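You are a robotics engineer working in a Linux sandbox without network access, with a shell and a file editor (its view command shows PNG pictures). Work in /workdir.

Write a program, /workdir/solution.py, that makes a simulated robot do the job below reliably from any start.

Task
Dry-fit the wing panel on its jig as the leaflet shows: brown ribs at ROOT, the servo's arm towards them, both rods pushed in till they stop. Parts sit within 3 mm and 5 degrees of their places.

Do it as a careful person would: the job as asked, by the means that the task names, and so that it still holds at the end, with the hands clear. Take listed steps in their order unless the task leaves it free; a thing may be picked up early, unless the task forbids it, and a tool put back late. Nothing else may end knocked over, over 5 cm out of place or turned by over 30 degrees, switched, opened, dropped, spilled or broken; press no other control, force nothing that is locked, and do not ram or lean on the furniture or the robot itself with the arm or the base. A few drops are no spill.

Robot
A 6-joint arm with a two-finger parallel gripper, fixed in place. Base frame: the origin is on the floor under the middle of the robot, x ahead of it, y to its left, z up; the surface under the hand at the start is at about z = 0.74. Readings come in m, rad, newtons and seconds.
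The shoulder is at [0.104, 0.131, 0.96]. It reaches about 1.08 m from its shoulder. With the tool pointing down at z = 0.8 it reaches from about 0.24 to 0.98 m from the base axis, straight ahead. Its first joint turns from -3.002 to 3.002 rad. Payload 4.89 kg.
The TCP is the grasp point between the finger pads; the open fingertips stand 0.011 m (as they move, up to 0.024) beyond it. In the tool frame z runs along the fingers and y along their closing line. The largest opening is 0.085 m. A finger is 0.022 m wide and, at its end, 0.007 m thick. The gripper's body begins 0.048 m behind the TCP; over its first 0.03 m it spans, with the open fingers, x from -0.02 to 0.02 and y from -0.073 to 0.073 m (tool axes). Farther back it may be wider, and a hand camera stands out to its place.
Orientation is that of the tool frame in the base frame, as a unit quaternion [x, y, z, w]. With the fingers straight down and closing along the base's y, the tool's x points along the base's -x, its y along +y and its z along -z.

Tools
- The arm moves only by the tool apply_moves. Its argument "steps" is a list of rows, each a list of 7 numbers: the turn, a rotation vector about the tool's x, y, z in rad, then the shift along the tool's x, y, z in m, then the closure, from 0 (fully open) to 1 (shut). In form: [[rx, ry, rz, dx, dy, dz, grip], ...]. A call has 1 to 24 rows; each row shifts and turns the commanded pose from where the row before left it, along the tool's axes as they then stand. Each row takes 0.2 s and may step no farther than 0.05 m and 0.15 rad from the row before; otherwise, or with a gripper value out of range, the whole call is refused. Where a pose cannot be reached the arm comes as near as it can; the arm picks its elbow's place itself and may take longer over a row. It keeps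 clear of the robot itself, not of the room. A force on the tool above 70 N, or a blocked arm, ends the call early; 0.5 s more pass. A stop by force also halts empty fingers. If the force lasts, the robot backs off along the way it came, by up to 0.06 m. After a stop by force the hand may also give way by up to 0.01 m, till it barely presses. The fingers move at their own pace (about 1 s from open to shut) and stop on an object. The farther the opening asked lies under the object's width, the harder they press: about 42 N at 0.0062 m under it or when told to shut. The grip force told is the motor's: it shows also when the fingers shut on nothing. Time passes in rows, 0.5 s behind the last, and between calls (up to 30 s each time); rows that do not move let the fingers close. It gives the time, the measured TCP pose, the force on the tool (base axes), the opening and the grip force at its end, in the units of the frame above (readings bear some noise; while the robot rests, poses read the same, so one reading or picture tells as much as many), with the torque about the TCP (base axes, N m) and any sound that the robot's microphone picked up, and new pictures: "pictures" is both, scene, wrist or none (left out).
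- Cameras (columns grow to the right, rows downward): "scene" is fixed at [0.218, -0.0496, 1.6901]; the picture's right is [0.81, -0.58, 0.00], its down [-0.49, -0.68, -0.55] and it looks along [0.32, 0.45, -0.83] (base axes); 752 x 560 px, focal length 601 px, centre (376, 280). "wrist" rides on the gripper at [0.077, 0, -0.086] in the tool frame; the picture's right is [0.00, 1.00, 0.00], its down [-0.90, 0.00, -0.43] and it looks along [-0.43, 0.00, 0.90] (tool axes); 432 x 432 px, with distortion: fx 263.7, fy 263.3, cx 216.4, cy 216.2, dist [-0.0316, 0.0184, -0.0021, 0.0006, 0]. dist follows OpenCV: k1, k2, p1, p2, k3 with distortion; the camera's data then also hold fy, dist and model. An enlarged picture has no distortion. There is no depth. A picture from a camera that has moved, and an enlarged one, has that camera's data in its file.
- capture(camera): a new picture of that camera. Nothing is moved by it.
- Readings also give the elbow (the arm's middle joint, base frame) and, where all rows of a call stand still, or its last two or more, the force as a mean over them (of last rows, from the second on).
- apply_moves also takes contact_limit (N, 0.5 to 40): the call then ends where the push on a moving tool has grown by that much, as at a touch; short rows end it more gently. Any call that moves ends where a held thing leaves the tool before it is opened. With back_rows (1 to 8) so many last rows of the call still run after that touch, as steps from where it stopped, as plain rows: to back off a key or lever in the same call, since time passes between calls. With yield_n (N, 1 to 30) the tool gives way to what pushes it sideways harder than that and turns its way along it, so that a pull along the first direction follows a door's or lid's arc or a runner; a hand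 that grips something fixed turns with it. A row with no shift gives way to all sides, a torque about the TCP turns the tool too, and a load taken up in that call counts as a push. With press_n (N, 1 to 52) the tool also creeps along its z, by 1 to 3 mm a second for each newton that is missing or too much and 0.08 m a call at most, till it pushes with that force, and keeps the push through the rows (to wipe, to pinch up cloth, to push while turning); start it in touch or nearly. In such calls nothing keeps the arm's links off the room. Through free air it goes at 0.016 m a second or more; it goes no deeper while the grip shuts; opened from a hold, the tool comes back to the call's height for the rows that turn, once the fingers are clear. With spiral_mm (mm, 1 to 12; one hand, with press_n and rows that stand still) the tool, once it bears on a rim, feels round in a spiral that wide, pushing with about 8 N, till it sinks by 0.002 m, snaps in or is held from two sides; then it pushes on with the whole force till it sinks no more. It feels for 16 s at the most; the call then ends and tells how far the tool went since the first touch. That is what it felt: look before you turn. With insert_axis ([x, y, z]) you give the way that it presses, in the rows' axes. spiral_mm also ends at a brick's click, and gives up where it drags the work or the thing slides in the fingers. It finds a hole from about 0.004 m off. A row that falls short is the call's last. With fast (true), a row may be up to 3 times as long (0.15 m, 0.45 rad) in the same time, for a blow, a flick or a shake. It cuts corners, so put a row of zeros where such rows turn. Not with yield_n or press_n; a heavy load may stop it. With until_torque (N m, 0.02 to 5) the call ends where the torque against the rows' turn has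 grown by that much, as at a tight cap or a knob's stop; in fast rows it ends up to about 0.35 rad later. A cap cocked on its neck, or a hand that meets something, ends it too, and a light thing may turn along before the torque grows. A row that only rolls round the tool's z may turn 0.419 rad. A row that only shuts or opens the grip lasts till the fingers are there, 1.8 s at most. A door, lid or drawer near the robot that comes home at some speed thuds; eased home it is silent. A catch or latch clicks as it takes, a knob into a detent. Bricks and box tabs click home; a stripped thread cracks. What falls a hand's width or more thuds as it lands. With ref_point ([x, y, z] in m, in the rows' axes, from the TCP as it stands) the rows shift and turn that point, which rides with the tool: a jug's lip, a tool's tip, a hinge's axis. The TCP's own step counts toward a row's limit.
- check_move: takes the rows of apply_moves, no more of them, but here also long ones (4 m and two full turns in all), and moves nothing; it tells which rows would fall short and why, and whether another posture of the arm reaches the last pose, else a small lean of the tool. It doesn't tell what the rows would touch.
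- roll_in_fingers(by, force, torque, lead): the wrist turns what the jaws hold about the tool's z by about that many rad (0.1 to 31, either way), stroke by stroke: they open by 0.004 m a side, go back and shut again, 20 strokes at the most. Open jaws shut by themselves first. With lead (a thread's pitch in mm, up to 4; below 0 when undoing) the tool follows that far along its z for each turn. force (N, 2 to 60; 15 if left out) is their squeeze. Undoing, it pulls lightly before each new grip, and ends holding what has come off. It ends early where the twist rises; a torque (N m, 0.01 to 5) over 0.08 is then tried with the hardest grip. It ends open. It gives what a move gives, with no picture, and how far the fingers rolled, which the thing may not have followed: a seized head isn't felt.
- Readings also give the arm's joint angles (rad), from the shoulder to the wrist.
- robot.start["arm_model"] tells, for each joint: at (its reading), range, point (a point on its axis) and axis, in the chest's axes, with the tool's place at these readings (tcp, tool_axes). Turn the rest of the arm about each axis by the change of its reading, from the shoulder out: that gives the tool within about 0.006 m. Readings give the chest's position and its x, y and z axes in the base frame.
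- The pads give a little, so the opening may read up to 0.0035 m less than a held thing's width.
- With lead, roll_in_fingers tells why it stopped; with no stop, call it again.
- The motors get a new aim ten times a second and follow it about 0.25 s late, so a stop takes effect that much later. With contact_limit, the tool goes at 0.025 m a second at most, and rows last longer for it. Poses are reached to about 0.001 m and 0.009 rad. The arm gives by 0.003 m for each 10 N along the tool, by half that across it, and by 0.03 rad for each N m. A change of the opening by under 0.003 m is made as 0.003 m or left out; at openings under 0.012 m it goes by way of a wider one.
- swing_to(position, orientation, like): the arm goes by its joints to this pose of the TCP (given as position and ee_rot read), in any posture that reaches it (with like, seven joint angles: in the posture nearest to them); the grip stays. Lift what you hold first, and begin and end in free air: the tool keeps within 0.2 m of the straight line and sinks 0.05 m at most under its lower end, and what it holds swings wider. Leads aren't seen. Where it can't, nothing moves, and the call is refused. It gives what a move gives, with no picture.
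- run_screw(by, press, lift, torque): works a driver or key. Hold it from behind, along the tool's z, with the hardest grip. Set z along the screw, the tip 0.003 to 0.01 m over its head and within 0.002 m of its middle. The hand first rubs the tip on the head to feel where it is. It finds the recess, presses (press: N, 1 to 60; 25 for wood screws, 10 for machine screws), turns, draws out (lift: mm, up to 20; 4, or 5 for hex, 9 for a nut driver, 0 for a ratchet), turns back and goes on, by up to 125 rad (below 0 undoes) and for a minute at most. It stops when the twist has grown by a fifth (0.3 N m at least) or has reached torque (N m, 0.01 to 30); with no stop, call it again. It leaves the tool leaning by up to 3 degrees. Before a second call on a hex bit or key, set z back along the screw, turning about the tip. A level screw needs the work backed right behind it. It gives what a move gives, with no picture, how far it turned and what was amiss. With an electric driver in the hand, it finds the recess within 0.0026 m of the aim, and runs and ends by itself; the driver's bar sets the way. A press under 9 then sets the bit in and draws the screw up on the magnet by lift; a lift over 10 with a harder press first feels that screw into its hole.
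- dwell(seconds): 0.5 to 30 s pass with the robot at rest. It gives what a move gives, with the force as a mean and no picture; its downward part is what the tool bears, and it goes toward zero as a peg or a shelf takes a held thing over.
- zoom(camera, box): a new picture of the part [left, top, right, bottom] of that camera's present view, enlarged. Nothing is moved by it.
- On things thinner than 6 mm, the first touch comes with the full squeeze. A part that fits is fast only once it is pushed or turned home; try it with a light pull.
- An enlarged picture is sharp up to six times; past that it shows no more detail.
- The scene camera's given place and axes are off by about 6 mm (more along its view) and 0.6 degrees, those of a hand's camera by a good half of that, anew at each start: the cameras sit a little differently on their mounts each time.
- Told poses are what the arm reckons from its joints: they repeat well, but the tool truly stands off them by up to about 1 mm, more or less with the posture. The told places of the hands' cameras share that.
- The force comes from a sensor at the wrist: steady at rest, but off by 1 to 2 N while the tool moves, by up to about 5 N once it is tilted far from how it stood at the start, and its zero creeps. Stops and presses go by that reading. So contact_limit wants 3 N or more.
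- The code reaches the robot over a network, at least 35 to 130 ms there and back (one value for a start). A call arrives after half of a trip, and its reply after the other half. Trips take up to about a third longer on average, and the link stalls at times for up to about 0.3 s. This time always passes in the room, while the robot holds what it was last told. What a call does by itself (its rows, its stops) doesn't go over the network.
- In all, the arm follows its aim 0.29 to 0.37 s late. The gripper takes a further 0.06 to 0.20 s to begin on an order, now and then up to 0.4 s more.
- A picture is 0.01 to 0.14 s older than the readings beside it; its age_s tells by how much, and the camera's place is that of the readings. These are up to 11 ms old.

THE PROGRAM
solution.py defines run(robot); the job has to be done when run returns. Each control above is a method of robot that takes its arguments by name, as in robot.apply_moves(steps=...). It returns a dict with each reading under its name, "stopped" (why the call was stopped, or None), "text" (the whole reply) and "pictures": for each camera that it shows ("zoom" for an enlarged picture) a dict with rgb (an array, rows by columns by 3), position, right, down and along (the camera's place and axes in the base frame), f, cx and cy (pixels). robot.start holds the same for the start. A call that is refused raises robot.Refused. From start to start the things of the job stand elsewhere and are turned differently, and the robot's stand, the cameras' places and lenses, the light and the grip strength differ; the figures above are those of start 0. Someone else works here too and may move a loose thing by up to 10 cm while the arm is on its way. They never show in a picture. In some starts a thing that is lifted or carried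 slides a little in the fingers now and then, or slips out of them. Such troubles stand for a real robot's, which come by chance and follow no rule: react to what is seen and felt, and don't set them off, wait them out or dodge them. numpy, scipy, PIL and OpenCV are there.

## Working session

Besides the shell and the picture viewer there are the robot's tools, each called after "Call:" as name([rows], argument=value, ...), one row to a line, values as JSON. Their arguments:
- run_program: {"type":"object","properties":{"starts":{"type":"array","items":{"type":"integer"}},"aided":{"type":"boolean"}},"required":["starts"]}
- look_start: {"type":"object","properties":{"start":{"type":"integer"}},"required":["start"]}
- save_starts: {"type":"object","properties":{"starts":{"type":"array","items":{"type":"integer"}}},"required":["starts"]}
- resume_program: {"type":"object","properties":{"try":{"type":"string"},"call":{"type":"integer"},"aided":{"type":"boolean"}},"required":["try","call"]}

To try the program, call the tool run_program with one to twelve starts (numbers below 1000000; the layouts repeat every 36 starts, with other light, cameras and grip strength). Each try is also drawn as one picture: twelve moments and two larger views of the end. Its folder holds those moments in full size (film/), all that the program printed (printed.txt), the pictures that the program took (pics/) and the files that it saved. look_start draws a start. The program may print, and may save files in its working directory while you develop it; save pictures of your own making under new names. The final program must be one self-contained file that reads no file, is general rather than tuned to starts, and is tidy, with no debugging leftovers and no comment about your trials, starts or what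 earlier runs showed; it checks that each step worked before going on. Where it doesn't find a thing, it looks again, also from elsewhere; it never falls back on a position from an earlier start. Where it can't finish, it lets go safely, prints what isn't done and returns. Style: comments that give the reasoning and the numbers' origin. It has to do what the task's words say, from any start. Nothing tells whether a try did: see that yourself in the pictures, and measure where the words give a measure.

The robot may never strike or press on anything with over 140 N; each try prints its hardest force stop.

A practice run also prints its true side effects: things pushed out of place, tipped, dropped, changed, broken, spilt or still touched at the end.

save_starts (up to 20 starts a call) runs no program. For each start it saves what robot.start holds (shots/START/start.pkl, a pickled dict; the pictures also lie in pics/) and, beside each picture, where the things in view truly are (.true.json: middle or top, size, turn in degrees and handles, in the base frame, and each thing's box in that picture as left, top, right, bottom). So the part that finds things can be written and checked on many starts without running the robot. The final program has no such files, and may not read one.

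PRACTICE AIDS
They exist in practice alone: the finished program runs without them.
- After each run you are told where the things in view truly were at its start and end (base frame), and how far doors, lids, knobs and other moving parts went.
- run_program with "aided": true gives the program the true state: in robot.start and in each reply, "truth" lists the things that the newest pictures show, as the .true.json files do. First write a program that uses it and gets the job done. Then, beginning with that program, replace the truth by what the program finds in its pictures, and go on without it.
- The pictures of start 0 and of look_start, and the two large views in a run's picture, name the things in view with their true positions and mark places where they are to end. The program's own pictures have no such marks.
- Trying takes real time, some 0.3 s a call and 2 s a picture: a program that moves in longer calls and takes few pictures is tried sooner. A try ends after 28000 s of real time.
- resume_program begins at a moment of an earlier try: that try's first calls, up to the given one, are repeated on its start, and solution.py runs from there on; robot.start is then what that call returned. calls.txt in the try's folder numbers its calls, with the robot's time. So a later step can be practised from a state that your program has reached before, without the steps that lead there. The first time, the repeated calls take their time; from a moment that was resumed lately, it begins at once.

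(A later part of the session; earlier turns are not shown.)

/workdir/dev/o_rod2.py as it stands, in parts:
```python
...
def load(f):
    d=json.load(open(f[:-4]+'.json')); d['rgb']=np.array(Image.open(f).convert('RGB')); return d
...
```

```bash
cd /workdir/runs/070_start192; python3 - <<'E'
import glob,json
fs=sorted(glob.glob('pics/*wrist.json'),key=lambda f:int(f.split('/')[-1].split('_')[0]))
for f in fs:
    c=json.load(open(f))
    if c['position'][2]<0.93: print(f,[round(x,3) for x in c['position']], c.get('time_s'))
E
```

```text
pics/030_wrist.json [0.573, 0.233, 0.903] None
pics/034_wrist.json [0.459, 0.415, 0.912] None
pics/037_wrist.json [0.574, 0.511, 0.912] None
pics/083_wrist.json [0.568, 0.174, 0.901] None
pics/087_wrist.json [0.569, 0.174, 0.856] None
pics/094_wrist.json [0.542, 0.303, 0.894] None
pics/097_wrist.json [0.542, 0.302, 0.884] None
pics/099_wrist.json [0.542, 0.302, 0.884] None
pics/101_wrist.json [0.542, 0.303, 0.885] None
pics/103_wrist.json [0.542, 0.303, 0.885] None
pics/105_wrist.json [0.544, 0.302, 0.885] None
pics/108_wrist.json [0.542, 0.302, 0.884] None
pics/110_wrist.json [0.542, 0.302, 0.885] None
pics/113_wrist.json [0.542, 0.303, 0.874] None
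pics/134_wrist.json [0.576, 0.137, 0.912] None
pics/138_wrist.json [0.576, 0.137, 0.869] None
pics/145_wrist.json [0.602, 0.303, 0.894] None
pics/147_wrist.json [0.602, 0.302, 0.885] None
pics/149_wrist.json [0.602, 0.302, 0.885] None
pics/151_wrist.json [0.603, 0.302, 0.886] None
pics/154_wrist.json [0.603, 0.302, 0.875] None
pics/174_wrist.json [0.566, 0.086, 0.908] None
pics/177_wrist.json [0.566, 0.086, 0.863] None
pics/184_wrist.json [0.498, 0.457, 0.887] None
pics/186_wrist.json [0.497, 0.457, 0.88] None
pics/188_wrist.json [0.498, 0.456, 0.88] None
pics/191_wrist.json [0.498, 0.457, 0.88] None
pics/193_wrist.json [0.497, 0.457, 0.88] None
pics/195_wrist.json [0.498, 0.457, 0.879] None
pics/197_wrist.json [0.498, 0.457, 0.869] None
pics/217_wrist.json [0.567, 0.054, 0.908] None
pics/220_wrist.json [0.566, 0.055, 0.864] None
pics/227_wrist.json [0.651, 0.455, 0.888] None
pics/229_wrist.json [0.652, 0.456, 0.881] None
pics/231_wrist.json [0.652, 0.456, 0.88] None
pics/233_wrist.json [0.652, 0.456, 0.88] None
pics/235_wrist.json [0.652, 0.456, 0.87] None
pics/253_wrist.json [0.661, 0.449, 0.903] None
pics/256_wrist.json [0.661, 0.45, 0.857] None
pics/263_wrist.json [0.495, 0.379, 0.885] None
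pics/265_wrist.json [0.495, 0.379, 0.879] None
pics/267_wrist.json [0.496, 0.38, 0.878] None
pics/269_wrist.json [0.495, 0.379, 0.877] None
pics/271_wrist.json [0.495, 0.379, 0.875] None
pics/274_wrist.json [0.496, 0.378, 0.872] None
pics/285_wrist.json [0.49, 0.378, 0.913] None
pics/288_wrist.json [0.489, 0.378, 0.868] None
pics/294_wrist.json [0.495, 0.379, 0.884] None
pics/296_wrist.json [0.495, 0.379, 0.878] None
pics/298_wrist.json [0.495, 0.379, 0.871] None
pics/315_wrist.json [0.629, 0.598, 0.9] None
pics/318_wrist.json [0.63, 0.599, 0.854] None
pics/324_wrist.json [0.572, 0.303, 0.902] None
pics/326_wrist.json [0.572, 0.301, 0.894] None
pics/329_wrist.json [0.573, 0.302, 0.893] None
pics/331_wrist.json [0.572, 0.302, 0.895] None
pics/333_wrist.json [0.572, 0.303, 0.894] None
pics/335_wrist.json [0.572, 0.303, 0.894] None
pics/337_wrist.json [0.573, 0.303, 0.886] None
pics/353_wrist.json [0.485, 0.641, 0.912] None
pics/356_wrist.json [0.486, 0.642, 0.867] None
pics/363_wrist.json [0.492, 0.226, 0.903] None
pics/365_wrist.json [0.492, 0.226, 0.894] None
pics/367_wrist.json [0.493, 0.226, 0.895] None
pics/369_wrist.json [0.492, 0.226, 0.882] None
pics/371_wrist.json [0.493, 0.226, 0.878] None
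pics/389_wrist.json [0.464, 0.758, 0.899] None
pics/392_wrist.json [0.464, 0.758, 0.855] None
pics/399_wrist.json [0.471, 0.269, 0.892] None
pics/401_wrist.json [0.469, 0.27, 0.882] None
pics/403_wrist.json [0.47, 0.269, 0.864] None
pics/420_wrist.json [0.486, 0.612, 0.911] None
pics/423_wrist.json [0.486, 0.613, 0.867] None
pics/429_wrist.json [0.491, 0.314, 0.904] None
pics/431_wrist.json [0.492, 0.313, 0.895] None
pics/433_wrist.json [0.492, 0.314, 0.895] None
pics/436_wrist.json [0.492, 0.314, 0.894] None
pics/438_wrist.json [0.491, 0.313, 0.876] None
pics/456_wrist.json [0.456, 0.701, 0.923] None
pics/459_wrist.json [0.456, 0.7, 0.878] None
pics/465_wrist.json [0.463, 0.357, 0.915] None
pics/467_wrist.json [0.462, 0.356, 0.907] None
pics/469_wrist.json [0.462, 0.357, 0.907] None
pics/471_wrist.json [0.462, 0.358, 0.907] None
pics/473_wrist.json [0.461, 0.356, 0.907] None
pics/475_wrist.json [0.462, 0.358, 0.907] None
pics/477_wrist.json [0.462, 0.358, 0.888] None
pics/495_wrist.json [0.456, 0.729, 0.922] None
pics/498_wrist.json [0.457, 0.729, 0.878] None
pics/505_wrist.json [0.463, 0.401, 0.914] None
pics/507_wrist.json [0.464, 0.402, 0.908] None
pics/509_wrist.json [0.463, 0.401, 0.907] None
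pics/511_wrist.json [0.463, 0.402, 0.907] None
pics/513_wrist.json [0.463, 0.402, 0.889] None
pics/531_wrist.json [0.455, 0.788, 0.899] None
pics/534_wrist.json [0.454, 0.788, 0.855] None
pics/540_wrist.json [0.461, 0.445, 0.89] None
pics/542_wrist.json [0.461, 0.445, 0.884] None
pics/544_wrist.json [0.462, 0.446, 0.884] None
pics/546_wrist.json [0.46, 0.446, 0.883] None
pics/548_wrist.json [0.461, 0.445, 0.883] None
pics/550_wrist.json [0.461, 0.446, 0.884] None
pics/552_wrist.json [0.461, 0.446, 0.884] None
pics/555_wrist.json [0.461, 0.446, 0.865] None
pics/577_wrist.json [0.576, 0.816, 0.896] None
pics/585_wrist.json [0.582, 0.489, 0.925] None
pics/587_wrist.json [0.582, 0.489, 0.925] None
pics/589_wrist.json [0.583, 0.49, 0.925] None
pics/591_wrist.json [0.582, 0.491, 0.924] None
pics/593_wrist.json [0.583, 0.491, 0.925] None
pics/595_wrist.json [0.584, 0.49, 0.924] None
pics/597_wrist.json [0.582, 0.49, 0.924] None
pics/600_wrist.json [0.582, 0.491, 0.917] None
pics/602_wrist.json [0.582, 0.488, 0.906] None
pics/620_wrist.json [0.491, 0.671, 0.92] None
pics/623_wrist.json [0.491, 0.671, 0.873] None
pics/629_wrist.json [0.497, 0.534, 0.909] None
pics/631_wrist.json [0.498, 0.533, 0.902] None
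pics/633_wrist.json [0.497, 0.534, 0.902] None
pics/635_wrist.json [0.497, 0.533, 0.884] None
pics/654_wrist.json [0.526, 0.003, 0.902] None
pics/657_wrist.json [0.526, 0.004, 0.856] None
pics/663_wrist.json [0.543, 0.259, 0.902] None
pics/665_wrist.json [0.542, 0.257, 0.894] None
pics/667_wrist.json [0.542, 0.258, 0.894] None
pics/669_wrist.json [0.542, 0.259, 0.893] None
pics/671_wrist.json [0.542, 0.258, 0.894] None
pics/673_wrist.json [0.541, 0.259, 0.893] None
pics/675_wrist.json [0.542, 0.258, 0.894] None
pics/678_wrist.json [0.542, 0.258, 0.883] None
pics/696_wrist.json [0.636, -0.084, 0.896] None
pics/699_wrist.json [0.636, -0.084, 0.851] None
pics/730_wrist.json [0.696, -0.104, 0.895] None
pics/733_wrist.json [0.696, -0.105, 0.851] None
pics/739_wrist.json [0.602, 0.411, 0.904] None
pics/741_wrist.json [0.602, 0.411, 0.896] None
pics/743_wrist.json [0.603, 0.412, 0.894] None
pics/745_wrist.json [0.602, 0.412, 0.895] None
pics/747_wrist.json [0.603, 0.411, 0.895] None
pics/749_wrist.json [0.602, 0.412, 0.894] None
pics/751_wrist.json [0.602, 0.412, 0.884] None
pics/768_wrist.json [0.717, 0.174, 0.915] None
pics/771_wrist.json [0.716, 0.175, 0.871] None
pics/777_wrist.json [0.557, 0.051, 0.887] None
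pics/779_wrist.json [0.555, 0.05, 0.879] None
pics/782_wrist.json [0.556, 0.119, 0.879] None
pics/803_wrist.json [0.75, 0.22, 0.915] None
pics/806_wrist.json [0.751, 0.221, 0.87] None
pics/813_wrist.json [0.618, 0.203, 0.884] None
pics/815_wrist.json [0.619, 0.204, 0.875] None
pics/819_wrist.json [0.62, 0.274, 0.876] None
```

View /workdir/runs/070_start192/film.png

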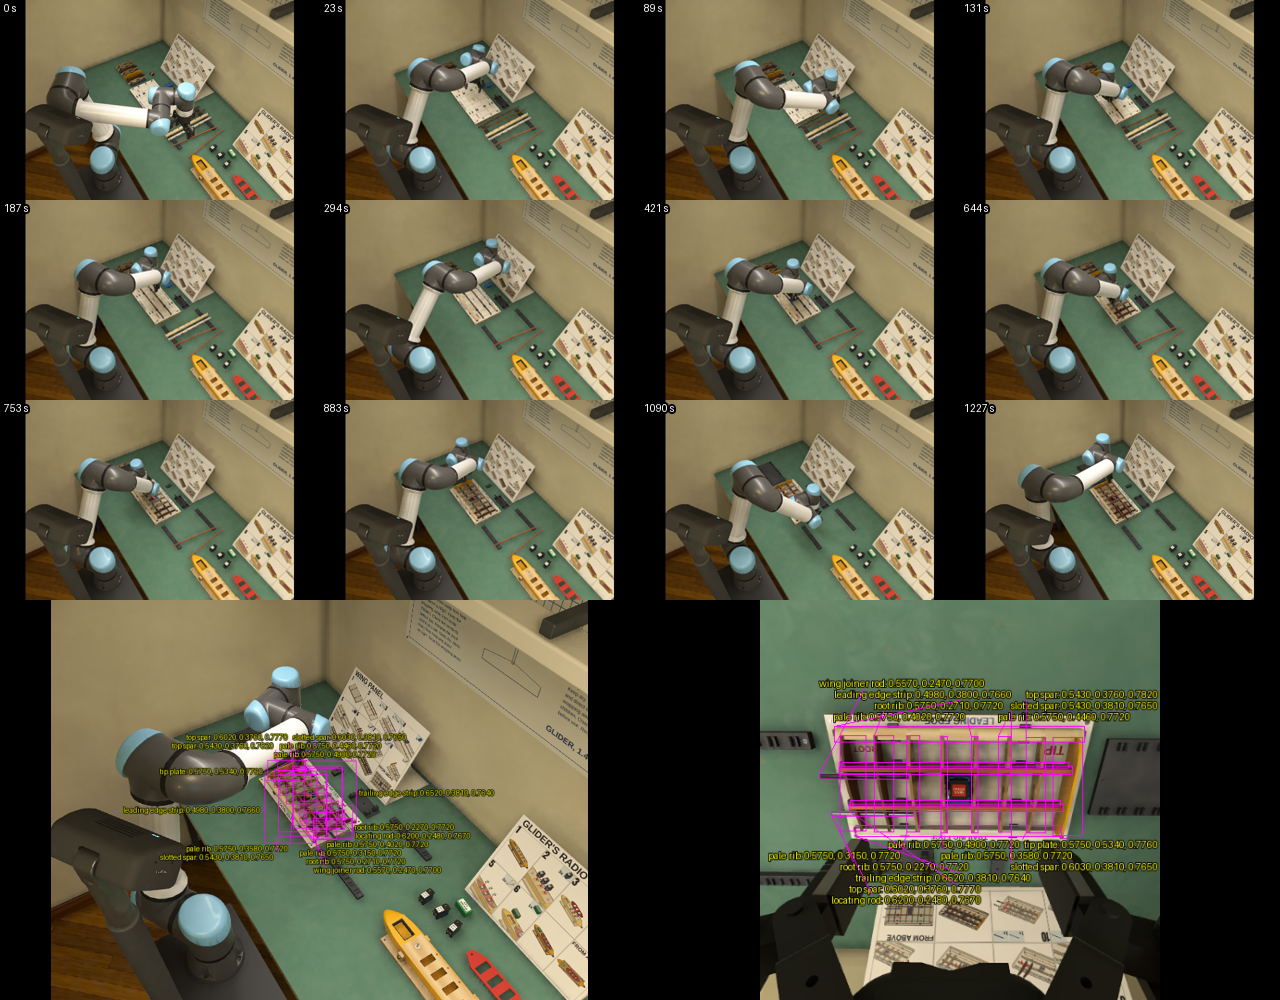

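```bash
cd /workdir/runs/070_start192; python3 - <<'E'
import glob
from PIL import Image, ImageDraw
fs=[f for f in sorted(glob.glob('pics/*wrist.png'),key=lambda f:int(f.split('/')[-1].split('_')[0])) if 688<=int(f.split('/')[-1].split('_')[0])<=735]
print(fs)
sel=fs[:7]+fs[-2:] if len(fs)>9 else fs
M=Image.new('RGB',(432*3,432*((len(sel)+2)//3)))
for i,f in enumerate(sel):
    im=Image.open(f).convert('RGB'); ImageDraw.Draw(im).text((4,4),f,fill='yellow'); M.paste(im,(432*(i%3),432*(i//3)))
M.save('/tmp/m192.png')
E
```

```text
['pics/696_wrist.png', 'pics/699_wrist.png', 'pics/730_wrist.png', 'pics/733_wrist.png']
```

View /tmp/m192.png

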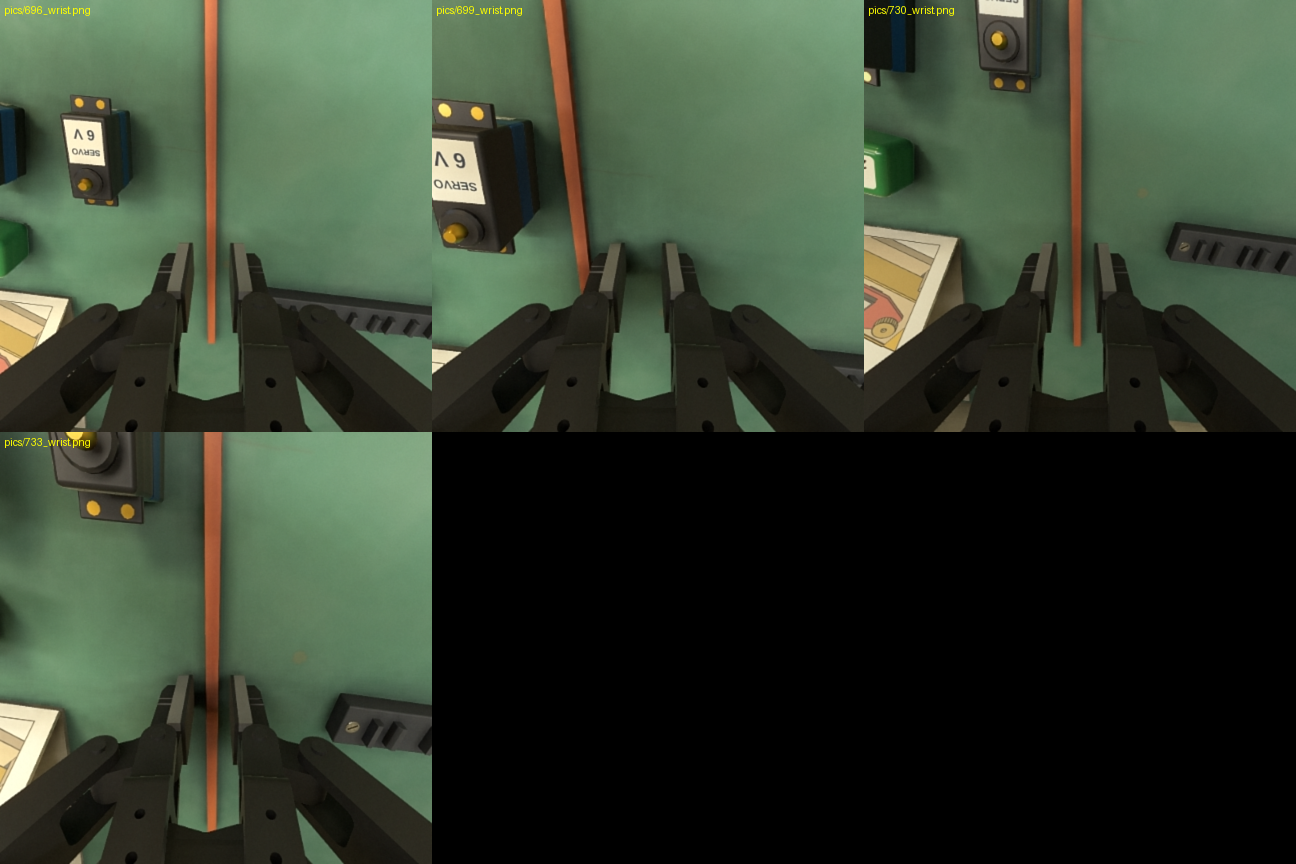

